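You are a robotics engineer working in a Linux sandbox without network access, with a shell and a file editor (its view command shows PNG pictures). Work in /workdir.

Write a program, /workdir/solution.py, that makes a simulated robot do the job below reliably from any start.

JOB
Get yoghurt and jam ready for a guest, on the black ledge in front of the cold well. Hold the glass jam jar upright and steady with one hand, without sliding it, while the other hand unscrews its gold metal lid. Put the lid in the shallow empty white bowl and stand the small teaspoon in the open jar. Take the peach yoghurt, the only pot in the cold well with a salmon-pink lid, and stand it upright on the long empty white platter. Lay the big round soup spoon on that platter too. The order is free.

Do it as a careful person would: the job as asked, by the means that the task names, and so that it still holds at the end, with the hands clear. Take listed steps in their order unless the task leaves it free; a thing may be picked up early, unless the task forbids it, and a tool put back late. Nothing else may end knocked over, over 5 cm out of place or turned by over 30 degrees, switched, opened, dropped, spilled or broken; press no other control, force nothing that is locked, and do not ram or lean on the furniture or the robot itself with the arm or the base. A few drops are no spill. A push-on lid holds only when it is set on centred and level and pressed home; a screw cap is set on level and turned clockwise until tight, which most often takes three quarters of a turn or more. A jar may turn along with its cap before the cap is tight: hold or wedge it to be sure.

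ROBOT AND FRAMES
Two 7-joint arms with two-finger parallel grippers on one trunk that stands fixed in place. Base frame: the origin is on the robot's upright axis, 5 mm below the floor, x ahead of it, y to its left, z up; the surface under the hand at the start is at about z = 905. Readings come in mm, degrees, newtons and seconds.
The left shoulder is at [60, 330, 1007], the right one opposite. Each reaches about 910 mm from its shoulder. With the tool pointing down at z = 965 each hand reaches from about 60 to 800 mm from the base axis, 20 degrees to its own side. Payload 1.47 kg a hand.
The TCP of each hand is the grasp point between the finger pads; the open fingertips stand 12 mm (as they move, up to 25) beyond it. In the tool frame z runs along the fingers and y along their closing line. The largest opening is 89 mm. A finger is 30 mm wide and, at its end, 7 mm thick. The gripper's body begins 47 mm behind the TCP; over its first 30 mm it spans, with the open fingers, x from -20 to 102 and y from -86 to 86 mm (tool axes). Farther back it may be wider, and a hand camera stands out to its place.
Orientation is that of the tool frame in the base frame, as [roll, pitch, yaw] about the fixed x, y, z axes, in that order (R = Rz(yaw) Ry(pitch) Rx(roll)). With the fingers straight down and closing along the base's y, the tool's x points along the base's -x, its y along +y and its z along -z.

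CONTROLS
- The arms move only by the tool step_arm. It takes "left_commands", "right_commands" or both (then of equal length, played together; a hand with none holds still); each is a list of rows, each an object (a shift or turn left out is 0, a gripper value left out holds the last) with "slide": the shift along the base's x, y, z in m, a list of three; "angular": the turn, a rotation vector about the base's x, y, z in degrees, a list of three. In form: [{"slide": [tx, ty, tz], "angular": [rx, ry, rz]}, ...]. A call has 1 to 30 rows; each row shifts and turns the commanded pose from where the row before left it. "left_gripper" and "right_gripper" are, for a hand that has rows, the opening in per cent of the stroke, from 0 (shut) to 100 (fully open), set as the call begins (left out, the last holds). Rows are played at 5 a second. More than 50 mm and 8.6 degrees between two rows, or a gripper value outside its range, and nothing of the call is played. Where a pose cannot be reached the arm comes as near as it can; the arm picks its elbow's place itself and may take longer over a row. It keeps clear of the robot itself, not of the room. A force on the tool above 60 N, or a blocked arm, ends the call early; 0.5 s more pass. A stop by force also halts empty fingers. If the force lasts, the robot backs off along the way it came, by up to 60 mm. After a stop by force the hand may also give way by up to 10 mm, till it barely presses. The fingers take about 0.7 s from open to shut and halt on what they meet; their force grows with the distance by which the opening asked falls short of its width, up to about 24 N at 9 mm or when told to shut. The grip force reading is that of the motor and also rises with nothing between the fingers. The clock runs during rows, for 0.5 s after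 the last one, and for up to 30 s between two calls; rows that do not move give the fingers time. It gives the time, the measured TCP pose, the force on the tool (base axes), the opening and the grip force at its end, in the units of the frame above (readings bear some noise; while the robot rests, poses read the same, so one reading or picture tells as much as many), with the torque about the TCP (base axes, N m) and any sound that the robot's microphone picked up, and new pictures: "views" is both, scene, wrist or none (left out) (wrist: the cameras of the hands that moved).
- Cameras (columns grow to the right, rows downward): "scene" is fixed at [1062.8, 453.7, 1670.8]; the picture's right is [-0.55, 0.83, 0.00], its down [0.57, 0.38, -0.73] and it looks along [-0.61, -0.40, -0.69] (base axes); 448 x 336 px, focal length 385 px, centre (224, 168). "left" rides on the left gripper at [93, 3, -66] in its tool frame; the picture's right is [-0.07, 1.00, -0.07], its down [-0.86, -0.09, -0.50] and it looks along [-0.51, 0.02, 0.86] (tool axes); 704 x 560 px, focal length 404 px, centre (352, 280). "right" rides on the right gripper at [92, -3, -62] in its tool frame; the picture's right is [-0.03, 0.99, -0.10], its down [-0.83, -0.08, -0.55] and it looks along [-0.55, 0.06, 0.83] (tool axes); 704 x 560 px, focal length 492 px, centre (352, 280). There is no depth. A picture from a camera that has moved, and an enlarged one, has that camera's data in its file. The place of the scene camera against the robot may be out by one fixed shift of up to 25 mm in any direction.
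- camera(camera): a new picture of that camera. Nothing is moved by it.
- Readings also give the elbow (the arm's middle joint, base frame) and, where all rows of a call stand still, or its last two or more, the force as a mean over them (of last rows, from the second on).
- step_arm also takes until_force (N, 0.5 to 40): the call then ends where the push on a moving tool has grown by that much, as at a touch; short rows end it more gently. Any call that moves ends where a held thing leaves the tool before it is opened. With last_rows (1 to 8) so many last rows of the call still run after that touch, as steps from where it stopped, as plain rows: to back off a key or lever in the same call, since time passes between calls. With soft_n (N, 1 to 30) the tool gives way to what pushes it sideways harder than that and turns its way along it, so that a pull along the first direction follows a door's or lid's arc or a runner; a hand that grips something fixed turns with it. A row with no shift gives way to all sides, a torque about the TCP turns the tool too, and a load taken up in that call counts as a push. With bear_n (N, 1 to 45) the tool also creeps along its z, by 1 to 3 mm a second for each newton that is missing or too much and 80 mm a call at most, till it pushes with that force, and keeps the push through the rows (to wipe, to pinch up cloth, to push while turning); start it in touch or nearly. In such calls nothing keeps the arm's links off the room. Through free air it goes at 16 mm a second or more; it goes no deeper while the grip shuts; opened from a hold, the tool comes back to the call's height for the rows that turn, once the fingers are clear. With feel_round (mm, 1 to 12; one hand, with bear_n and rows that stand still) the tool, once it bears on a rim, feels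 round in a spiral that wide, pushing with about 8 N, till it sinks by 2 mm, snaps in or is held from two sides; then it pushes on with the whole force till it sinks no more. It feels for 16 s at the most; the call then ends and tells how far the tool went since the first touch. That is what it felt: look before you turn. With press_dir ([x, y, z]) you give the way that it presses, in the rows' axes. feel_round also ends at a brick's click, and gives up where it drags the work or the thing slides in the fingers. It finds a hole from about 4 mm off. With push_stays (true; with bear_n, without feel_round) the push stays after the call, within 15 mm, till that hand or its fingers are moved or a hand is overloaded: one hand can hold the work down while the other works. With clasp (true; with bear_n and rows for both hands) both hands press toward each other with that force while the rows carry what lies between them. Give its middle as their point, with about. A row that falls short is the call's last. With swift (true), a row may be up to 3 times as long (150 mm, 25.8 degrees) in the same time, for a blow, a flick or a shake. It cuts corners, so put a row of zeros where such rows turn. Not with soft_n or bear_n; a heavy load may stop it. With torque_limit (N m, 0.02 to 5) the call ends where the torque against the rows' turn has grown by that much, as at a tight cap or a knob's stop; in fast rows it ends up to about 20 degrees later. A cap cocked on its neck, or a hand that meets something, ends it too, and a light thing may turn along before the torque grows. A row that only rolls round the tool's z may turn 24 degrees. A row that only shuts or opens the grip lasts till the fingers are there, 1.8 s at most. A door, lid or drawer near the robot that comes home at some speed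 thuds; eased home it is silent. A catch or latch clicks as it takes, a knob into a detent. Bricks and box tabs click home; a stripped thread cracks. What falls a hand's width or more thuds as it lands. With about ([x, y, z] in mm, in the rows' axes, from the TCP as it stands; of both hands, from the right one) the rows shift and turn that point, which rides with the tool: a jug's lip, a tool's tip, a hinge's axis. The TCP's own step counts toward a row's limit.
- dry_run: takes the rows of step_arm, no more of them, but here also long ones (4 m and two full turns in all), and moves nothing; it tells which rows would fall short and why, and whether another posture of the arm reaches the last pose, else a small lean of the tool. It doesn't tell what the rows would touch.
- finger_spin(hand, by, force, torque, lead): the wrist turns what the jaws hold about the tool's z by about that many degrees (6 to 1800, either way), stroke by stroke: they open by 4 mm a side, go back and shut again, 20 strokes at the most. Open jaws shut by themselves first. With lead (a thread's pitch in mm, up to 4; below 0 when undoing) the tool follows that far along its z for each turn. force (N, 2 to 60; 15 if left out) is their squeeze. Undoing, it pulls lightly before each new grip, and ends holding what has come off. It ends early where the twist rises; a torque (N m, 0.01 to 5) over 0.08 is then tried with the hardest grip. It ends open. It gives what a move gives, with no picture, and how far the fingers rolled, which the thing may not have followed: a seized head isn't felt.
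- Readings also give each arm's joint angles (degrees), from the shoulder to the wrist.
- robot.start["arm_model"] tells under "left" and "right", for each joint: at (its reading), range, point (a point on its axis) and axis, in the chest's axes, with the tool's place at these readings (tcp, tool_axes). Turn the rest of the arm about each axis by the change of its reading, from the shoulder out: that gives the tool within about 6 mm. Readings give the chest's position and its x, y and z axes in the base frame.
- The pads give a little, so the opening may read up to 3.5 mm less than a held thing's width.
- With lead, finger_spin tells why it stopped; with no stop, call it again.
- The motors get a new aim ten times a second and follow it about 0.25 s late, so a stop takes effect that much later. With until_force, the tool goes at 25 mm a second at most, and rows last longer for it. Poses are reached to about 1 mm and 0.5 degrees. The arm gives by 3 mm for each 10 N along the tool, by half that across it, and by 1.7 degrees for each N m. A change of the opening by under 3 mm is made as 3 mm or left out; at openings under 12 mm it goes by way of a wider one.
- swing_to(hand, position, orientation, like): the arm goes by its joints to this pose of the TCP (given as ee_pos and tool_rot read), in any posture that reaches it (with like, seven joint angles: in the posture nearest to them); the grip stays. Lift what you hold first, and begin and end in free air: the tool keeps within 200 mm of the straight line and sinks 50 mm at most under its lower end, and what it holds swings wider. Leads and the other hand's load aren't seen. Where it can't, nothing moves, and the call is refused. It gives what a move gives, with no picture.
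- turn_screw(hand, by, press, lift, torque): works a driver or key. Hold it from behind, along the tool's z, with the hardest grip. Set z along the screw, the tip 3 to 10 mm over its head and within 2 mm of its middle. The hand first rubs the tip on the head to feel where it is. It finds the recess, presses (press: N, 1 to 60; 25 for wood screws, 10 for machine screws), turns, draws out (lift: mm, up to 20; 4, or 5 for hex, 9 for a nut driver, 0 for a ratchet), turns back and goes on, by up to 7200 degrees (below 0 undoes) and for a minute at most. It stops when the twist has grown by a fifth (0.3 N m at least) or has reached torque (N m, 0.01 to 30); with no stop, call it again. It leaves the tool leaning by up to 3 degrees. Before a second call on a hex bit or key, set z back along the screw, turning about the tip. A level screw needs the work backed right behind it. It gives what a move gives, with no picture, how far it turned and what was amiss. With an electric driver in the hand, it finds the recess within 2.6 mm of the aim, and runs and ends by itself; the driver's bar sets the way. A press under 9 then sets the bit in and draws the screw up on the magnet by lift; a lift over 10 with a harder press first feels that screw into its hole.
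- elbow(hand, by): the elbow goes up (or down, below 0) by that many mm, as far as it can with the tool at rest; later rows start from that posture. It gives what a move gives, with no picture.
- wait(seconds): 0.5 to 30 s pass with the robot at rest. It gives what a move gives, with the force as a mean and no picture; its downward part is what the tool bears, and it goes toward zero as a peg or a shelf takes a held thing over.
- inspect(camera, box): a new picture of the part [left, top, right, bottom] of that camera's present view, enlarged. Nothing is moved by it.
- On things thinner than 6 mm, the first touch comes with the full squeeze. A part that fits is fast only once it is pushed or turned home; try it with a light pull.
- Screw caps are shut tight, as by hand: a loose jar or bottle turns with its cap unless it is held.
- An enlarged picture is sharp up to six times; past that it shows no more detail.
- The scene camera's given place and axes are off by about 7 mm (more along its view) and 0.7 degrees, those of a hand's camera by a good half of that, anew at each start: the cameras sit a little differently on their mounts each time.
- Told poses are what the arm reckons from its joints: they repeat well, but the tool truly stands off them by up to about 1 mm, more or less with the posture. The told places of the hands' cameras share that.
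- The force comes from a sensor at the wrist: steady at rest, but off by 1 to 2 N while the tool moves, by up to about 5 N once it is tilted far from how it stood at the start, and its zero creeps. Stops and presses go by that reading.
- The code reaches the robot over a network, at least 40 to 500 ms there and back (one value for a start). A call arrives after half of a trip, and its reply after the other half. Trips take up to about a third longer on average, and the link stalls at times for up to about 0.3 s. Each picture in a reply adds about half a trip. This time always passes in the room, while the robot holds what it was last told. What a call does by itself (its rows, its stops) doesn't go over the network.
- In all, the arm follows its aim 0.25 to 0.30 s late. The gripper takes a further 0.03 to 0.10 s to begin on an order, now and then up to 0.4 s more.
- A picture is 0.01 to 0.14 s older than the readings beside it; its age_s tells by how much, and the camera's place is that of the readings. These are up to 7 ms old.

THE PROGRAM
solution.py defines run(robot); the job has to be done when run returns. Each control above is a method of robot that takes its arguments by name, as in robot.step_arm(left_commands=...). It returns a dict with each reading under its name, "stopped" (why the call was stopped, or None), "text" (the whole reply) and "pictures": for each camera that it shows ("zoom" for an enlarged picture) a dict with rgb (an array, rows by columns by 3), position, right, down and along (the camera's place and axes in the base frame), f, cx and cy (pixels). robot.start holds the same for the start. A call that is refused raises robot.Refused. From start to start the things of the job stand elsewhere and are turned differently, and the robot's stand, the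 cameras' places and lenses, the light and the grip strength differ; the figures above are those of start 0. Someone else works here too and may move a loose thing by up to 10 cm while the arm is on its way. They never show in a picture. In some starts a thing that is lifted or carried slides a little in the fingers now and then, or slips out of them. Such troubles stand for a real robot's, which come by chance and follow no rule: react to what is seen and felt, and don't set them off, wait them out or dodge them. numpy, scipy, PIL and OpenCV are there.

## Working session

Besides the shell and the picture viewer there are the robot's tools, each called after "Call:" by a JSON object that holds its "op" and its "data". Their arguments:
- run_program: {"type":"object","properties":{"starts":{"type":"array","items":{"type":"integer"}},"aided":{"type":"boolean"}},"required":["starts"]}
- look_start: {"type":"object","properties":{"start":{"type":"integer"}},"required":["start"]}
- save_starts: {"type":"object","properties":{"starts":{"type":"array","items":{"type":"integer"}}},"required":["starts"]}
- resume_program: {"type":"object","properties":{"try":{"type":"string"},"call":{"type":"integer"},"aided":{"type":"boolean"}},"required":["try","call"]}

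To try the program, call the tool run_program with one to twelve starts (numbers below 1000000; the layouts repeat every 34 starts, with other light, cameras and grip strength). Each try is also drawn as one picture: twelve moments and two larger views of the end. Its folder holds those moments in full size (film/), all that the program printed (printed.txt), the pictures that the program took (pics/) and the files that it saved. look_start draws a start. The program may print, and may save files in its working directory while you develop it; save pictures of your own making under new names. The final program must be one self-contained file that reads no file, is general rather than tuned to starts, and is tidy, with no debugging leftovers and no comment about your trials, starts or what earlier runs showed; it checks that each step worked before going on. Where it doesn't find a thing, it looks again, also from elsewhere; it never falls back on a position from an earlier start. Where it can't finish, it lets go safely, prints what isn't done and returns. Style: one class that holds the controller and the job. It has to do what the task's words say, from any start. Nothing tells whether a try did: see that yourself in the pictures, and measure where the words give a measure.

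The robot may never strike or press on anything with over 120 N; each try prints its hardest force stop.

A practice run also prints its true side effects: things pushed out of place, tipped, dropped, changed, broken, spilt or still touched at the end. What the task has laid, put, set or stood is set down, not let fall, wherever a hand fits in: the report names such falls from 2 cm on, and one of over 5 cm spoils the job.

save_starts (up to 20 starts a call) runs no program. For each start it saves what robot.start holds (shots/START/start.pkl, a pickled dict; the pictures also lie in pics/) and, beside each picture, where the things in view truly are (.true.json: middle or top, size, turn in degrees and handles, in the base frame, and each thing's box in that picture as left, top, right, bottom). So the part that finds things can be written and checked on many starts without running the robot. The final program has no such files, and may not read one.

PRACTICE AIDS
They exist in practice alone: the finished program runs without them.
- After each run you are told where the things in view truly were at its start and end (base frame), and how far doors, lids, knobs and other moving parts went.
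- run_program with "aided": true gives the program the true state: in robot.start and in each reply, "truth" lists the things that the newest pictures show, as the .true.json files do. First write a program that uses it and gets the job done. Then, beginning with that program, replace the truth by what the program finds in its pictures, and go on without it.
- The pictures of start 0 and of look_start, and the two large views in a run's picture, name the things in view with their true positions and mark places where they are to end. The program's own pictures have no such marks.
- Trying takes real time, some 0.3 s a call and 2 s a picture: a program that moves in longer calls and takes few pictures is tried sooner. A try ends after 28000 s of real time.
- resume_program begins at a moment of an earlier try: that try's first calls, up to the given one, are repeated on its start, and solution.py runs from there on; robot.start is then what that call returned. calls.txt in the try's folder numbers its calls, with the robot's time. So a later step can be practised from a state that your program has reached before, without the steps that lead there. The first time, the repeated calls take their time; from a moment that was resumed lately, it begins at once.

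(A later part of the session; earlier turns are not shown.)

Call:
{"op": "run_program", "data": {"starts": [181,182,183,184,185,186,187,188,189,190,191,193]}}

```text
start 181: the program ran to its end; ended at 551 s after 370 calls; force stops 0; side effects: none; picture: runs/041_start181/film.png
truly, at the start (base frame, mm): apricot jam jar middle [275.0, -170.0, 953.0], turned 162.0 degrees; lid middle [275.0, -170.0, 1001.0], turned -161.0 degrees; spare bowl top [378.0, -520.0, 907.0], turned 139.0 degrees; teaspoon middle [444.0, -269.0, 908.0], turned 96.0 degrees; peach yoghurt pot middle [679.0, -316.0, 804.0], turned -22.0 degrees; spare platter middle [473.0, 266.0, 912.0], turned 88.0 degrees; soup spoon middle [300.0, 197.0, 910.0], turned -102.0 degrees; spare bowl middle [378.0, -520.0, 926.0], turned 139.0 degrees; kitchen scale tare button middle [505.0, -556.0, 920.0], slid to -0.0 (shut 0.0, open 2.0); kitchen scale middle [607.0, -549.0, 910.0], turned -118.0 degrees; foil lid middle [678.0, -318.0, 837.0], its own corners [[645.0, -330.0, 837.0], [693.0, -350.0, 837.0], [712.0, -302.0, 837.0], [665.0, -282.0, 837.0]], 100% lying open; foil lid middle [688.0, -240.0, 837.0], its own corners [[717.0, -220.0, 837.0], [665.0, -214.0, 837.0], [660.0, -265.0, 837.0], [711.0, -271.0, 837.0]], 100% lying open; foil lid middle [585.0, -68.0, 829.0], its own corners [[556.0, -70.0, 830.0], [592.0, -97.0, 838.0], [614.0, -66.0, 827.0], [578.0, -41.0, 821.0]], 100% lying open; pineapple yoghurt pot middle [688.0, -242.0, 804.0], turned 174.0 degrees
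truly, at the end (base frame, mm): apricot jam jar middle [277.0, -168.0, 953.0], turned 163.0 degrees; lid middle [376.0, -520.0, 914.0], turned 80.0 degrees; spare bowl top [378.0, -520.0, 907.0], turned 139.0 degrees; jam top [277.0, -168.0, 905.0], turned 163.0 degrees; peach yoghurt pot middle [470.0, 177.0, 938.0], turned -9.0 degrees; spare platter middle [473.0, 266.0, 912.0], turned 88.0 degrees; soup spoon middle [460.0, 303.0, 914.0], turned -93.0 degrees; spare bowl middle [378.0, -520.0, 926.0], turned 139.0 degrees; kitchen scale tare button middle [505.0, -556.0, 920.0], slid to -0.0 (shut 0.0, open 2.0); kitchen scale middle [607.0, -549.0, 910.0], turned -118.0 degrees
truly, parts that move: kitchen scale tare button slides from 0 (shut) to 2 (open) mm: -0 at the start, -0 to -0 on the way, -0 at the end; cold well thermostat turns from -75 (shut) to 75 (open) degrees: -25 at the start, -25 to -25 on the way, -25 at the end; fridge thermostat turns from -75 (shut) to 75 (open) degrees: -25 at the start, -25 to -25 on the way, -25 at the end
the soup spoon didn't get to the platter
the soup spoon slipped out of the left hand
the teaspoon isn't where it was
all is served

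start 182: the program ran to its end; ended at 625 s after 444 calls; force stops 0; side effects: none; picture: runs/041_start182/film.png
truly, at the start (base frame, mm): apricot jam jar middle [530.0, 96.0, 948.0], turned 44.0 degrees; lid middle [530.0, 96.0, 996.0], turned 44.0 degrees; spare bowl top [523.0, -459.0, 903.0], turned -58.0 degrees; teaspoon middle [555.0, -236.0, 904.0], turned 52.0 degrees; jam top [530.0, 96.0, 901.0], turned 44.0 degrees; peach yoghurt pot middle [807.0, -225.0, 800.0], turned -13.0 degrees; spare platter middle [503.0, 371.0, 907.0], turned -82.0 degrees; soup spoon middle [360.0, 249.0, 906.0], turned -79.0 degrees; fridge thermostat middle [352.0, -167.0, 787.0], turned to -25.0 degrees (shut -75.0, open 75.0); fridge switch middle [352.0, -82.0, 789.0], turned to 10.0 degrees (shut -10.0, open 10.0); cold well thermostat middle [309.0, 351.0, 787.0], turned to -25.0 degrees (shut -75.0, open 75.0); spare bowl middle [523.0, -459.0, 922.0], turned -58.0 degrees; cooling switch middle [309.0, 436.0, 789.0], turned to 10.0 degrees (shut -10.0, open 10.0)
truly, at the end (base frame, mm): apricot jam jar middle [530.0, 97.0, 948.0], turned 44.0 degrees; lid middle [524.0, -459.0, 910.0], turned -3.0 degrees; spare bowl top [523.0, -459.0, 903.0], turned -58.0 degrees; teaspoon middle [531.0, 96.0, 963.0], turned 169.0 degrees; peach yoghurt pot middle [515.0, 282.0, 934.0], turned 1.0 degrees; spare platter middle [503.0, 371.0, 907.0], turned -82.0 degrees; soup spoon middle [484.0, 402.0, 910.0], turned -109.0 degrees; spare bowl middle [523.0, -459.0, 922.0], turned -58.0 degrees; foil lid middle [515.0, 279.0, 967.0], its own corners [[490.0, 256.0, 967.0], [541.0, 256.0, 967.0], [541.0, 308.0, 967.0], [489.0, 307.0, 967.0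]], 100% lying open
truly, parts that move: fridge thermostat turns from -75 (shut) to 75 (open) degrees: -25 at the start, -25 to -25 on the way, -25 at the end; fridge switch turns from -10 (shut) to 10 (open) degrees: 10 at the start, 10 to 10 on the way, 10 at the end; cold well thermostat turns from -75 (shut) to 75 (open) degrees: -25 at the start, -25 to -25 on the way, -25 at the end; cooling switch turns from -10 (shut) to 10 (open) degrees: 10 at the start, 10 to 10 on the way, 10 at the end; kitchen scale tare button slides from 0 (shut) to 2 (open) mm: -0 at the start, -0 to -0 on the way, -0 at the end
the soup spoon didn't get to the platter
the soup spoon slipped out of the left hand
the soup spoon isn't where it was
the teaspoon didn't get to the jar
the teaspoon slipped out of the right hand
the right hand got no clean hold of the teaspoon
all is served

start 183: the program ran to its end; ended at 590 s after 333 calls; force stops 0; side effects: none; picture: runs/041_start183/film.png
truly, at the start (base frame, mm): apricot jam jar middle [344.0, -124.0, 945.0], turned 144.0 degrees; lid middle [344.0, -124.0, 994.0], turned 168.0 degrees; spare bowl top [434.0, -476.0, 900.0], turned 101.0 degrees; teaspoon middle [289.0, -387.0, 901.0], turned 83.0 degrees; jam top [344.0, -124.0, 898.0], turned 144.0 degrees; peach yoghurt pot middle [715.0, -325.0, 797.0], turned -24.0 degrees; spare platter middle [513.0, 187.0, 904.0], turned -104.0 degrees; soup spoon middle [349.0, 110.0, 903.0], turned -99.0 degrees; spare bowl middle [434.0, -476.0, 919.0], turned 101.0 degrees; fridge thermostat middle [280.0, -180.0, 784.0], turned to -25.0 degrees (shut -75.0, open 75.0); fridge switch middle [297.0, -97.0, 787.0], turned to 10.0 degrees (shut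 -10.0, open 10.0)
truly, at the end (base frame, mm): apricot jam jar middle [345.0, -122.0, 945.0], turned 145.0 degrees; lid middle [431.0, -478.0, 907.0], turned 129.0 degrees; spare bowl top [434.0, -477.0, 900.0], turned 101.0 degrees; teaspoon middle [345.0, -124.0, 961.0], turned 110.0 degrees; jam top [345.0, -122.0, 898.0], turned 145.0 degrees; peach yoghurt pot middle [491.0, 98.0, 931.0], turned -10.0 degrees; spare platter middle [513.0, 187.0, 904.0], turned -104.0 degrees; soup spoon middle [507.0, 225.0, 907.0], turned -104.0 degrees; spare bowl middle [434.0, -477.0, 919.0], turned 101.0 degrees
truly, parts that move: fridge thermostat turns from -75 (shut) to 75 (open) degrees: -25 at the start, -25 to -25 on the way, -25 at the end; fridge switch turns from -10 (shut) to 10 (open) degrees: 10 at the start, 10 to 10 on the way, 10 at the end; kitchen scale tare button slides from 0 (shut) to 2 (open) mm: -0 at the start, -0 to -0 on the way, -0 at the end; glass cupboard drawer slides from 0 (shut) to 475 (open) mm: 0 at the start, 0 to 0 on the way, 0 at the end
the teaspoon isn't where it was
all is served

start 184: the program ran to its end; ended at 710 s after 414 calls; force stops 0; side effects: none; picture: runs/041_start184/film.png
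truly, at the start (base frame, mm): apricot jam jar middle [426.0, 191.0, 946.0], turned -175.0 degrees; lid middle [426.0, 191.0, 995.0], turned -97.0 degrees; spare bowl top [468.0, -332.0, 900.0], turned 62.0 degrees; teaspoon middle [320.0, -271.0, 902.0], turned -120.0 degrees; jam top [426.0, 191.0, 898.0], turned -175.0 degrees; peach yoghurt pot middle [702.0, -317.0, 797.0], turned -23.0 degrees; spare platter middle [525.0, 412.0, 905.0], turned -99.0 degrees; soup spoon middle [344.0, 256.0, 904.0], turned -90.0 degrees; spare bowl middle [468.0, -332.0, 919.0], turned 62.0 degrees; fridge switch middle [278.0, -101.0, 787.0], turned to 10.0 degrees (shut -10.0, open 10.0); fridge thermostat middle [263.0, -185.0, 785.0], turned to -25.0 degrees (shut -75.0, open 75.0); foil lid middle [610.0, -69.0, 822.0], its own corners [[582.0, -71.0, 824.0], [617.0, -98.0, 831.0], [639.0, -67.0, 820.0], [604.0, -42.0, 814.0]], 100% lying open; foil lid middle [634.0, -28.0, 826.0], its own corners [[609.0, -28.0, 811.0], [623.0, -45.0, 850.0], [658.0, -29.0, 841.0], [643.0, -13.0, 804.0]], 64% lying open; foil lid middle [640.0, -69.0, 823.0], its own corners [[628.0, -83.0, 845.0], [655.0, -47.0, 839.0], [652.0, -55.0, 801.0], [626.0, -89.0, 808.0]], 21% lying open; cream cheese portion middle [636.0, -35.0, 822.0], turned -48.0 degrees; cream cheese portion middle [647.0, -74.0, 823.0], turned 53.0 degrees
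truly, at the end (base frame, mm): apricot jam jar middle [425.0, 191.0, 946.0], turned -174.0 degrees; lid middle [467.0, -334.0, 907.0], turned 111.0 degrees; spare bowl top [468.0, -333.0, 900.0], turned 62.0 degrees; teaspoon middle [425.0, 192.0, 961.0], turned -93.0 degrees; jam top [425.0, 191.0, 898.0], turned -174.0 degrees; peach yoghurt pot middle [512.0, 321.0, 931.0], turned -23.0 degrees; spare platter middle [525.0, 412.0, 905.0], turned -99.0 degrees; soup spoon middle [515.0, 449.0, 908.0], turned -98.0 degrees; kitchen scale tare button middle [486.0, -589.0, 914.0], slid to -0.0 (shut 0.0, open 2.0); spare bowl middle [468.0, -333.0, 919.0], turned 62.0 degrees; foil lid middle [512.0, 319.0, 965.0], its own corners [[479.0, 307.0, 965.0], [526.0, 287.0, 965.0], [546.0, 334.0, 965.0], [499.0, 355.0, 965.0]], 100% lying open; side plate middle [485.0, 805.0, 935.0], turned -100.0 degrees; side plate middle [485.0, 805.0, 929.0], turned -105.0 degrees; side plate middle [485.0, 805.0, 923.0], turned -93.0 degrees; kitchen scale middle [585.0, -562.0, 903.0], turned -107.0 degrees; side plate middle [485.0, 805.0, 917.0], turned -92.0 degrees
truly, parts that move: fridge switch turns from -10 (shut) to 10 (open) degrees: 10 at the start, 10 to 10 on the way, 10 at the end; fridge thermostat turns from -75 (shut) to 75 (open) degrees: -25 at the start, -25 to -25 on the way, -25 at the end; kitchen scale tare button slides from 0 (shut) to 2 (open) mm: -0 at the start, -0 to -0 on the way, -0 at the end; cooling switch turns from -10 (shut) to 10 (open) degrees: 10 at the start, 10 to 10 on the way, 10 at the end; canopy light switch turns from -10 (shut) to 10 (open) degrees: 10 at the start, 10 to 10 on the way, 10 at the end; cold well thermostat turns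 from -75 (shut) to 75 (open) degrees: -25 at the start, -25 to -25 on the way, -25 at the end
the soup spoon didn't get to the platter
the soup spoon slipped out of the left hand
the lid didn't get to the ledge
the lid slipped out of the left hand
the teaspoon isn't where it was
all is served

start 185: the program ran to its end; ended at 497 s after 330 calls; force stops 0; side effects: none; picture: runs/041_start185/film.png
truly, at the start (base frame, mm): apricot jam jar middle [438.0, -217.0, 951.0], turned 49.0 degrees; lid middle [438.0, -217.0, 999.0], turned 73.0 degrees; spare bowl top [430.0, -467.0, 906.0], turned 88.0 degrees; teaspoon middle [577.0, -369.0, 907.0], turned -110.0 degrees; jam top [438.0, -217.0, 904.0], turned 49.0 degrees; peach yoghurt pot middle [782.0, -270.0, 803.0], turned -16.0 degrees; spare platter middle [533.0, 92.0, 910.0], turned 93.0 degrees; soup spoon middle [378.0, -2.0, 909.0], turned -90.0 degrees; spare bowl middle [430.0, -467.0, 924.0], turned 88.0 degrees; fridge switch middle [335.0, -105.0, 792.0], turned to 10.0 degrees (shut -10.0, open 10.0); fridge thermostat middle [331.0, -190.0, 790.0], turned to -25.0 degrees (shut -75.0, open 75.0)
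truly, at the end (base frame, mm): apricot jam jar middle [438.0, -217.0, 951.0], turned 50.0 degrees; lid middle [428.0, -467.0, 913.0], turned 34.0 degrees; spare bowl top [429.0, -466.0, 906.0], turned 88.0 degrees; jam top [438.0, -217.0, 904.0], turned 50.0 degrees; peach yoghurt pot middle [537.0, 1.0, 937.0], turned -2.0 degrees; spare platter middle [533.0, 92.0, 910.0], turned 93.0 degrees; soup spoon middle [515.0, 127.0, 913.0], turned -87.0 degrees; spare bowl middle [429.0, -466.0, 924.0], turned 88.0 degrees
truly, parts that move: fridge switch turns from -10 (shut) to 10 (open) degrees: 10 at the start, 10 to 10 on the way, 10 at the end; fridge thermostat turns from -75 (shut) to 75 (open) degrees: -25 at the start, -25 to -25 on the way, -25 at the end; kitchen scale tare button slides from 0 (shut) to 2 (open) mm: -0 at the start, -0 to -0 on the way, -0 at the end; glass cupboard drawer slides from 0 (shut) to 475 (open) mm: 0 at the start, 0 to 0 on the way, 0 at the end
the teaspoon isn't where it was
all is served

start 186: the program ran to its end; ended at 414 s after 281 calls; force stops 0; side effects: none; picture: runs/041_start186/film.png
truly, at the start (base frame, mm): apricot jam jar middle [388.0, -251.0, 958.0], turned 62.0 degrees; lid middle [388.0, -251.0, 1007.0], turned 127.0 degrees; spare bowl top [451.0, -515.0, 913.0], turned -83.0 degrees; teaspoon middle [375.0, -385.0, 914.0], turned -5.0 degrees; jam top [388.0, -251.0, 911.0], turned 62.0 degrees; peach yoghurt pot middle [724.0, -346.0, 810.0], turned -23.0 degrees; spare platter middle [481.0, -15.0, 917.0], turned -95.0 degrees; soup spoon middle [336.0, -83.0, 916.0], turned 94.0 degrees; spare bowl middle [451.0, -515.0, 932.0], turned -83.0 degrees; fridge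 switch middle [300.0, -129.0, 800.0], turned to 10.0 degrees (shut -10.0, open 10.0); foil lid middle [632.0, -98.0, 834.0], its own corners [[604.0, -99.0, 836.0], [639.0, -127.0, 843.0], [661.0, -96.0, 833.0], [626.0, -71.0, 826.0]], 100% lying open; fridge thermostat middle [285.0, -213.0, 797.0], turned to -25.0 degrees (shut -75.0, open 75.0); foil lid middle [655.0, -57.0, 838.0], its own corners [[631.0, -56.0, 823.0], [645.0, -74.0, 863.0], [680.0, -58.0, 854.0], [665.0, -41.0, 816.0]], 64% lying open; cream cheese portion middle [658.0, -64.0, 834.0], turned -48.0 degrees; foil lid middle [657.0, -27.0, 832.0], its own corners [[638.0, -6.0, 826.0], [640.0, -52.0, 823.0], [676.0, -48.0, 839.0], [672.0, -4.0, 841.0]], 100% lying open; foil lid middle [662.0, -97.0, 835.0], its own corners [[650.0, -111.0, 857.0], [677.0, -75.0, 851.0], [674.0, -83.0, 813.0], [648.0, -118.0, 820.0]], 21% lying open
truly, at the end (base frame, mm): apricot jam jar middle [387.0, -252.0, 958.0], turned 62.0 degrees; lid middle [454.0, -516.0, 920.0], turned 14.0 degrees; spare bowl top [452.0, -516.0, 913.0], turned -82.0 degrees; teaspoon middle [365.0, -442.0, 914.0], turned -1.0 degrees; jam top [387.0, -252.0, 911.0], turned 62.0 degrees; peach yoghurt pot middle [472.0, -107.0, 944.0], turned -22.0 degrees; spare platter middle [481.0, -15.0, 917.0], turned -95.0 degrees; soup spoon middle [469.0, 20.0, 920.0], turned 99.0 degrees; spare bowl middle [452.0, -516.0, 932.0], turned -82.0 degrees; side plate middle [507.0, 777.0, 948.0], turned -100.0 degrees; side plate middle [507.0, 777.0, 942.0], turned -105.0 degrees; side plate middle [507.0, 777.0, 935.0], turned -93.0 degrees; side plate middle [508.0, 777.0, 929.0], turned -92.0 degrees; side plate middle [508.0, 777.0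, 923.0], turned -99.0 degrees; side plate middle [507.0, 777.0, 917.0], turned -113.0 degrees
truly, parts that move: fridge switch turns from -10 (shut) to 10 (open) degrees: 10 at the start, 10 to 10 on the way, 10 at the end; fridge thermostat turns from -75 (shut) to 75 (open) degrees: -25 at the start, -25 to -25 on the way, -25 at the end; kitchen scale tare button slides from 0 (shut) to 2 (open) mm: -0 at the start, -0 to -0 on the way, -0 at the end
the teaspoon isn't where it was
all is served

start 187: the program ran to its end; ended at 512 s after 322 calls; force stops 0; side effects: none; picture: runs/041_start187/film.png
truly, at the start (base frame, mm): apricot jam jar middle [520.0, -142.0, 958.0], turned -78.0 degrees; lid middle [520.0, -142.0, 1006.0], turned -13.0 degrees; spare bowl top [352.0, -502.0, 912.0], turned -113.0 degrees; teaspoon middle [366.0, -324.0, 913.0], turned 85.0 degrees; jam top [520.0, -142.0, 910.0], turned -78.0 degrees; peach yoghurt pot middle [703.0, -277.0, 809.0], turned -19.0 degrees; spare platter middle [454.0, 174.0, 917.0], turned 96.0 degrees; soup spoon middle [317.0, 49.0, 915.0], turned -101.0 degrees; spare bowl middle [352.0, -502.0, 931.0], turned -113.0 degrees; fridge thermostat middle [256.0, -176.0, 796.0], turned to -25.0 degrees (shut -75.0, open 75.0); fridge switch middle [264.0, -91.0, 799.0], turned to 10.0 degrees (shut -10.0, open 10.0)
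truly, at the end (base frame, mm): apricot jam jar middle [520.0, -143.0, 958.0], turned -79.0 degrees; lid middle [353.0, -502.0, 919.0], turned -134.0 degrees; spare bowl top [352.0, -501.0, 912.0], turned -113.0 degrees; jam top [520.0, -143.0, 910.0], turned -79.0 degrees; peach yoghurt pot middle [462.0, 82.0, 943.0], turned -3.0 degrees; spare platter middle [454.0, 174.0, 917.0], turned 96.0 degrees; soup spoon middle [435.0, 208.0, 919.0], turned -100.0 degrees; spare bowl middle [352.0, -501.0, 931.0], turned -113.0 degrees; side plate middle [408.0, 827.0, 947.0], turned -96.0 degrees; side plate middle [408.0, 828.0, 941.0], turned -101.0 degrees; side plate middle [408.0, 827.0, 935.0], turned -89.0 degrees; side plate middle [408.0, 828.0, 928.0], turned -88.0 degrees; side plate middle [408.0, 828.0, 922.0], turned -95.0 degrees; cereal bowl middle [532.0, -738.0, 938.0], turned -31.0 degrees; side plate middle [408.0, 827.0, 916.0], turned -109.0 degrees; kitchen scale middle [594.0, -518.0, 915.0], turned -52.0 degrees
truly, parts that move: fridge thermostat turns from -75 (shut) to 75 (open) degrees: -25 at the start, -25 to -25 on the way, -25 at the end; fridge switch turns from -10 (shut) to 10 (open) degrees: 10 at the start, 10 to 10 on the way, 10 at the end; kitchen scale tare button slides from 0 (shut) to 2 (open) mm: -0 at the start, -0 to -0 on the way, -0 at the end; glass cupboard drawer slides from 0 (shut) to 475 (open) mm: 0 at the start, 0 to 0 on the way, 0 at the end
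all is served

start 188: the program ran to its end; ended at 523 s after 293 calls; force stops 0; side effects: none; picture: runs/041_start188/film.png
truly, at the start (base frame, mm): apricot jam jar middle [399.0, -199.0, 948.0], turned 119.0 degrees; lid middle [399.0, -199.0, 996.0], turned 122.0 degrees; spare bowl top [317.0, -562.0, 903.0], turned 17.0 degrees; teaspoon middle [447.0, -341.0, 904.0], turned 73.0 degrees; peach yoghurt pot middle [683.0, -337.0, 800.0], turned -22.0 degrees; spare platter middle [420.0, 267.0, 907.0], turned -75.0 degrees; soup spoon middle [343.0, -61.0, 906.0], turned -89.0 degrees; spare bowl middle [317.0, -562.0, 922.0], turned 17.0 degrees; kitchen scale tare button middle [497.0, -636.0, 916.0], slid to -0.0 (shut 0.0, open 2.0); foil lid middle [609.0, -49.0, 828.0], its own corners [[585.0, -49.0, 813.0], [599.0, -66.0, 852.0], [633.0, -50.0, 843.0], [618.0, -33.0, 806.0]], 64% lying open; foil lid middle [587.0, -90.0, 824.0], its own corners [[558.0, -93.0, 826.0], [594.0, -119.0, 833.0], [615.0, -88.0, 823.0], [579.0, -63.0, 816.0]], 100% lying open; foil lid middle [610.0, -19.0, 822.0], its own corners [[591.0, 1.0, 816.0], [593.0, -44.0, 813.0], [629.0, -40.0, 829.0], [625.0, 4.0, 831.0]], 100% lying open; cream cheese portion middle [611.0, -56.0, 824.0], turned -47.0 degrees; foil lid middle [616.0, -89.0, 825.0], its own corners [[605.0, -104.0, 847.0], [631.0, -67.0, 841.0], [628.0, -75.0, 803.0], [603.0, -110.0, 810.0]], 21% lying open; cream cheese portion middle [623.0, -94.0, 825.0], turned 54.0 degrees; foil lid middle [612.0, -59.0, 808.0], its own corners [[583.0, -62.0, 808.0], [619.0, -84.0, 825.0], [640.0, -55.0, 809.0], [604.0, -35.0, 793.0]], 100% lying open
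truly, at the end (base frame, mm): apricot jam jar middle [400.0, -200.0, 948.0], turned 120.0 degrees; lid middle [318.0, -563.0, 910.0], turned 83.0 degrees; spare bowl top [318.0, -562.0, 903.0], turned 17.0 degrees; peach yoghurt pot middle [443.0, 179.0, 934.0], turned 23.0 degrees; spare platter middle [420.0, 267.0, 907.0], turned -75.0 degrees; soup spoon middle [396.0, 298.0, 910.0], turned -90.0 degrees; spare bowl middle [318.0, -562.0, 922.0], turned 17.0 degrees; kitchen scale tare button middle [497.0, -636.0, 916.0], slid to -0.0 (shut 0.0, open 2.0); side plate middle [445.0, 782.0, 938.0], turned -99.0 degrees; side plate middle [445.0, 782.0, 931.0], turned -104.0 degrees; side plate middle [445.0, 782.0, 925.0], turned -92.0 degrees; side plate middle [445.0, 782.0, 919.0], turned -91.0 degrees; side plate middle [445.0, 782.0, 913.0], turned -98.0 degrees; side plate middle [445.0, 782.0, 907.0], turned -112.0 degrees; cereal bowl middle [508.0, -808.0, 929.0], turned -51.0 degrees; kitchen scale middle [598.0, -617.0, 906.0], turned -112.0 degrees
truly, parts that move: kitchen scale tare button slides from 0 (shut) to 2 (open) mm: -0 at the start, -0 to -0 on the way, -0 at the end; fridge thermostat turns from -75 (shut) to 75 (open) degrees: -25 at the start, -25 to -25 on the way, -25 at the end; cold well thermostat turns from -75 (shut) to 75 (open) degrees: -25 at the start, -25 to -25 on the way, -25 at the end
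all is served

start 189: the program ran to its end; ended at 497 s after 296 calls; force stops 0; side effects: none; picture: runs/041_start189/film.png
truly, at the start (base frame, mm): apricot jam jar middle [387.0, -129.0, 942.0], turned 165.0 degrees; lid middle [387.0, -129.0, 991.0], turned -117.0 degrees; spare bowl top [381.0, -488.0, 897.0], turned 5.0 degrees; teaspoon middle [429.0, -235.0, 898.0], turned 175.0 degrees; peach yoghurt pot middle [689.0, -301.0, 794.0], turned -22.0 degrees; spare platter middle [445.0, 114.0, 901.0], turned -94.0 degrees; soup spoon middle [293.0, 73.0, 900.0], turned 93.0 degrees; spare bowl middle [381.0, -488.0, 916.0], turned 5.0 degrees; fridge thermostat middle [248.0, -177.0, 781.0], turned to -25.0 degrees (shut -75.0, open 75.0); fridge switch middle [261.0, -92.0, 784.0], turned to 10.0 degrees (shut -10.0, open 10.0)
truly, at the end (base frame, mm): apricot jam jar middle [388.0, -129.0, 942.0], turned 165.0 degrees; lid middle [380.0, -488.0, 904.0], turned 123.0 degrees; spare bowl top [380.0, -488.0, 897.0], turned 5.0 degrees; teaspoon middle [389.0, -130.0, 958.0], turned 147.0 degrees; jam top [388.0, -129.0, 895.0], turned 165.0 degrees; peach yoghurt pot middle [437.0, 22.0, 928.0], turned -23.0 degrees; spare platter middle [445.0, 114.0, 901.0], turned -94.0 degrees; soup spoon middle [432.0, 149.0, 904.0], turned 101.0 degrees; spare bowl middle [380.0, -488.0, 916.0], turned 5.0 degrees; kitchen scale tare button middle [552.0, -584.0, 910.0], slid to -0.0 (shut 0.0, open 2.0)
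truly, parts that move: fridge thermostat turns from -75 (shut) to 75 (open) degrees: -25 at the start, -25 to -25 on the way, -25 at the end; fridge switch turns from -10 (shut) to 10 (open) degrees: 10 at the start, 10 to 10 on the way, 10 at the end; kitchen scale tare button slides from 0 (shut) to 2 (open) mm: -0 at the start, -0 to -0 on the way, -0 at the end; glass cupboard drawer slides from 0 (shut) to 475 (open) mm: 0 at the start, 0 to 0 on the way, 0 at the end
all is served

start 190: the program ran to its end; ended at 487 s after 314 calls; force stops 0; side effects: none; picture: runs/041_start190/film.png
truly, at the start (base frame, mm): apricot jam jar middle [544.0, -41.0, 942.0], turned 82.0 degrees; lid middle [544.0, -41.0, 990.0], turned 82.0 degrees; spare bowl top [445.0, -177.0, 897.0], turned 89.0 degrees; teaspoon middle [460.0, 65.0, 898.0], turned -89.0 degrees; jam top [544.0, -41.0, 895.0], turned 82.0 degrees; peach yoghurt pot middle [711.0, -346.0, 794.0], turned -25.0 degrees; spare platter middle [516.0, 314.0, 901.0], turned -97.0 degrees; soup spoon middle [384.0, 291.0, 900.0], turned -106.0 degrees; spare bowl middle [445.0, -177.0, 916.0], turned 89.0 degrees; fridge switch middle [294.0, -115.0, 783.0], turned to 10.0 degrees (shut -10.0, open 10.0); cold well thermostat middle [337.0, 318.0, 781.0], turned to -25.0 degrees (shut -75.0, open 75.0); cooling switch middle [354.0, 401.0, 783.0], turned to 10.0 degrees (shut -10.0, open 10.0); foil lid middle [628.0, -95.0, 818.0], its own corners [[599.0, -95.0, 820.0], [633.0, -124.0, 827.0], [656.0, -94.0, 816.0], [622.0, -67.0, 810.0]], 100% lying open; foil lid middle [652.0, -55.0, 822.0], its own corners [[628.0, -53.0, 807.0], [641.0, -71.0, 846.0], [677.0, -57.0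, 837.0], [662.0, -39.0, 800.0]], 64% lying open; foil lid middle [657.0, -95.0, 819.0], its own corners [[645.0, -109.0, 841.0], [673.0, -74.0, 835.0], [670.0, -82.0, 797.0], [643.0, -115.0, 804.0]], 21% lying open; cream cheese portion middle [654.0, -62.0, 818.0], turned -50.0 degrees
truly, at the end (base frame, mm): apricot jam jar middle [543.0, -40.0, 942.0], turned 81.0 degrees; lid middle [446.0, -179.0, 904.0], turned 40.0 degrees; spare bowl top [446.0, -178.0, 897.0], turned 89.0 degrees; jam top [543.0, -40.0, 895.0], turned 81.0 degrees; peach yoghurt pot middle [504.0, 222.0, 928.0], turned -8.0 degrees; spare platter middle [516.0, 314.0, 901.0], turned -97.0 degrees; soup spoon middle [506.0, 352.0, 904.0], turned -97.0 degrees; side plate middle [499.0, 722.0, 932.0], turned -110.0 degrees; side plate middle [499.0, 723.0, 925.0], turned -115.0 degrees; side plate middle [499.0, 723.0, 919.0], turned -104.0 degrees; side plate middle [499.0, 723.0, 913.0], turned -103.0 degrees; side plate middle [499.0, 723.0, 907.0], turned -109.0 degrees; side plate middle [499.0, 723.0, 901.0], turned -123.0 degrees; kitchen scale middle [610.0, -645.0, 900.0], turned -95.0 degrees; cereal bowl middle [563.0, -791.0, 926.0], turned -97.0 degrees
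truly, parts that move: fridge switch turns from -10 (shut) to 10 (open) degrees: 10 at the start, 10 to 10 on the way, 10 at the end; cold well thermostat turns from -75 (shut) to 75 (open) degrees: -25 at the start, -25 to -25 on the way, -25 at the end; cooling switch turns from -10 (shut) to 10 (open) degrees: 10 at the start, 10 to 10 on the way, 10 at the end; kitchen scale tare button slides from 0 (shut) to 2 (open) mm: -0 at the start, -0 to -0 on the way, -0 at the end
all is served

start 191: the program ran to its end; ended at 494 s after 309 calls; force stops 0; side effects: none; picture: runs/041_start191/film.png
truly, at the start (base frame, mm): apricot jam jar middle [589.0, -171.0, 961.0], turned 170.0 degrees; lid middle [589.0, -171.0, 1010.0], turned -124.0 degrees; spare bowl top [536.0, -412.0, 915.0], turned -81.0 degrees; teaspoon middle [457.0, -212.0, 916.0], turned 161.0 degrees; jam top [589.0, -171.0, 913.0], turned 170.0 degrees; peach yoghurt pot middle [794.0, -171.0, 812.0], turned -13.0 degrees; spare platter middle [518.0, 314.0, 920.0], turned -83.0 degrees; soup spoon middle [417.0, -60.0, 919.0], turned 174.0 degrees; spare bowl middle [536.0, -412.0, 934.0], turned -81.0 degrees; fridge thermostat middle [339.0, -118.0, 799.0], turned to -25.0 degrees (shut -75.0, open 75.0)
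truly, at the end (base frame, mm): apricot jam jar middle [589.0, -171.0, 961.0], turned 170.0 degrees; lid middle [536.0, -411.0, 922.0], turned 116.0 degrees; spare bowl top [536.0, -412.0, 915.0], turned -81.0 degrees; teaspoon middle [588.0, -169.0, 976.0], turned -108.0 degrees; peach yoghurt pot middle [528.0, 224.0, 946.0], turned 17.0 degrees; spare platter middle [518.0, 314.0, 920.0], turned -83.0 degrees; soup spoon middle [499.0, 347.0, 923.0], turned -98.0 degrees; spare bowl middle [536.0, -412.0, 934.0], turned -81.0 degrees; side plate middle [381.0, 895.0, 950.0], turned -89.0 degrees; side plate middle [381.0, 895.0, 944.0], turned -94.0 degrees; side plate middle [381.0, 895.0, 938.0], turned -83.0 degrees; side plate middle [381.0, 895.0, 932.0], turned -82.0 degrees; side plate middle [381.0, 896.0, 925.0], turned -88.0 degrees; side plate middle [381.0, 895.0, 919.0], turned -102.0 degrees
truly, parts that move: fridge thermostat turns from -75 (shut) to 75 (open) degrees: -25 at the start, -25 to -25 on the way, -25 at the end; kitchen scale tare button slides from 0 (shut) to 2 (open) mm: -0 at the start, -0 to -0 on the way, -0 at the end; fridge switch turns from -10 (shut) to 10 (open) degrees: 10 at the start, 10 to 10 on the way, 10 at the end
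all is served

start 193: the program ran to its end; ended at 538 s after 355 calls; force stops 0; side effects: none; picture: runs/041_start193/film.png
truly, at the start (base frame, mm): apricot jam jar middle [371.0, 214.0, 951.0], turned -120.0 degrees; lid middle [371.0, 214.0, 1000.0], turned -87.0 degrees; spare bowl top [546.0, -266.0, 906.0], turned -4.0 degrees; teaspoon middle [423.0, 43.0, 907.0], turned 118.0 degrees; jam top [371.0, 214.0, 904.0], turned -120.0 degrees; peach yoghurt pot middle [789.0, -175.0, 803.0], turned -15.0 degrees; spare platter middle [486.0, 446.0, 910.0], turned -87.0 degrees; soup spoon middle [356.0, 386.0, 909.0], turned -99.0 degrees; cold well thermostat middle [309.0, 416.0, 790.0], turned to -25.0 degrees (shut -75.0, open 75.0); fridge switch middle [339.0, -18.0, 792.0], turned to 10.0 degrees (shut -10.0, open 10.0); fridge thermostat middle [336.0, -103.0, 790.0], turned to -25.0 degrees (shut -75.0, open 75.0); spare bowl middle [546.0, -266.0, 925.0], turned -4.0 degrees
truly, at the end (base frame, mm): apricot jam jar middle [371.0, 214.0, 951.0], turned -120.0 degrees; lid middle [544.0, -268.0, 913.0], turned 155.0 degrees; teaspoon middle [371.0, 212.0, 967.0], turned 110.0 degrees; jam top [371.0, 214.0, 904.0], turned -120.0 degrees; peach yoghurt pot middle [489.0, 357.0, 937.0], turned -8.0 degrees; spare platter middle [486.0, 446.0, 910.0], turned -87.0 degrees; soup spoon middle [469.0, 481.0, 913.0], turned -103.0 degrees; foil lid middle [489.0, 355.0, 970.0], its own corners [[460.0, 335.0, 970.0], [511.0, 328.0, 970.0], [518.0, 379.0, 970.0], [467.0, 386.0, 970.0]], 100% lying open; cold well thermostat middle [309.0, 416.0, 790.0], turned to -25.0 degrees (shut -75.0, open 75.0)
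truly, parts that move: cold well thermostat turns from -75 (shut) to 75 (open) degrees: -25 at the start, -25 to -25 on the way, -25 at the end; fridge switch turns from -10 (shut) to 10 (open) degrees: 10 at the start, 10 to 10 on the way, 10 at the end; fridge thermostat turns from -75 (shut) to 75 (open) degrees: -25 at the start, -25 to -25 on the way, -25 at the end; kitchen scale tare button slides from 0 (shut) to 2 (open) mm: -0 at the start, -0 to -0 on the way, -0 at the end; glass cupboard drawer slides from 0 (shut) to 475 (open) mm: 0 at the start, 0 to 0 on the way, 0 at the end; cooling switch turns from -10 (shut) to 10 (open) degrees: 10 at the start, 10 to 10 on the way, 10 at the end; canopy light switch turns from -10 (shut) to 10 (open) degrees: 10 at the start, 10 to 10 on the way, 10 at the end
all is served
```

```bash
cd /workdir && ls && ls runs | tail -30 && cat runs/041_start186/printed.txt && ls runs/041_start186/pics && wc -l src/*
```

```text
bak
dev
pics
runs
shots
solution.py
src
start0
035_start174
036_start1
036_start2
036_start3
036_start4
036_start5
036_start6
037_start174
038_start3
039_start1
039_start5
039_start6
040_start108
040_start118
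040_start121
040_start125
040_start126
040_start174
041_start181
041_start182
041_start183
041_start184
041_start185
041_start186
041_start187
041_start188
041_start189
041_start190
041_start191
041_start193
the teaspoon isn't where it was
all is served
000_left.json
000_left.png
000_right.json
000_right.png
000_scene.json
000_scene.png
002_left.json
002_left.png
004_right.json
004_right.png
016_left.json
016_left.png
022_left.json
022_left.png
028_left.json
028_left.png
033_left.json
033_left.png
043_right.json
043_right.png
049_right.json
049_right.png
055_right.json
055_right.png
060_right.json
060_right.png
063_right.json
063_right.png
075_right.json
075_right.png
085_right.json
085_right.png
094_right.json
094_right.png
101_right.json
101_right.png
105_right.json
105_right.png
133_right.json
133_right.png
136_right.json
136_right.png
188_right.json
188_right.png
195_right.json
195_right.png
199_right.json
199_right.png
207_right.json
207_right.png
212_right.json
212_right.png
219_right.json
219_right.png
226_right.json
226_right.png
230_right.json
230_right.png
239_right.json
239_right.png
248_right.json
248_right.png
257_right.json
257_right.png
262_right.json
262_right.png
268_right.json
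268_right.png
273_right.json
273_right.png
278_right.json
278_right.png
286_right.json
286_right.png
291_right.json
291_right.png
296_right.json
296_right.png
306_right.json
306_right.png
311_right.json
311_right.png
317_right.json
317_right.png
  206 src/a_geometry.py
  157 src/b_vision.py
  221 src/bb_shapes.py
  244 src/c_motion.py
  696 src/d_job.py
 1524 total
```

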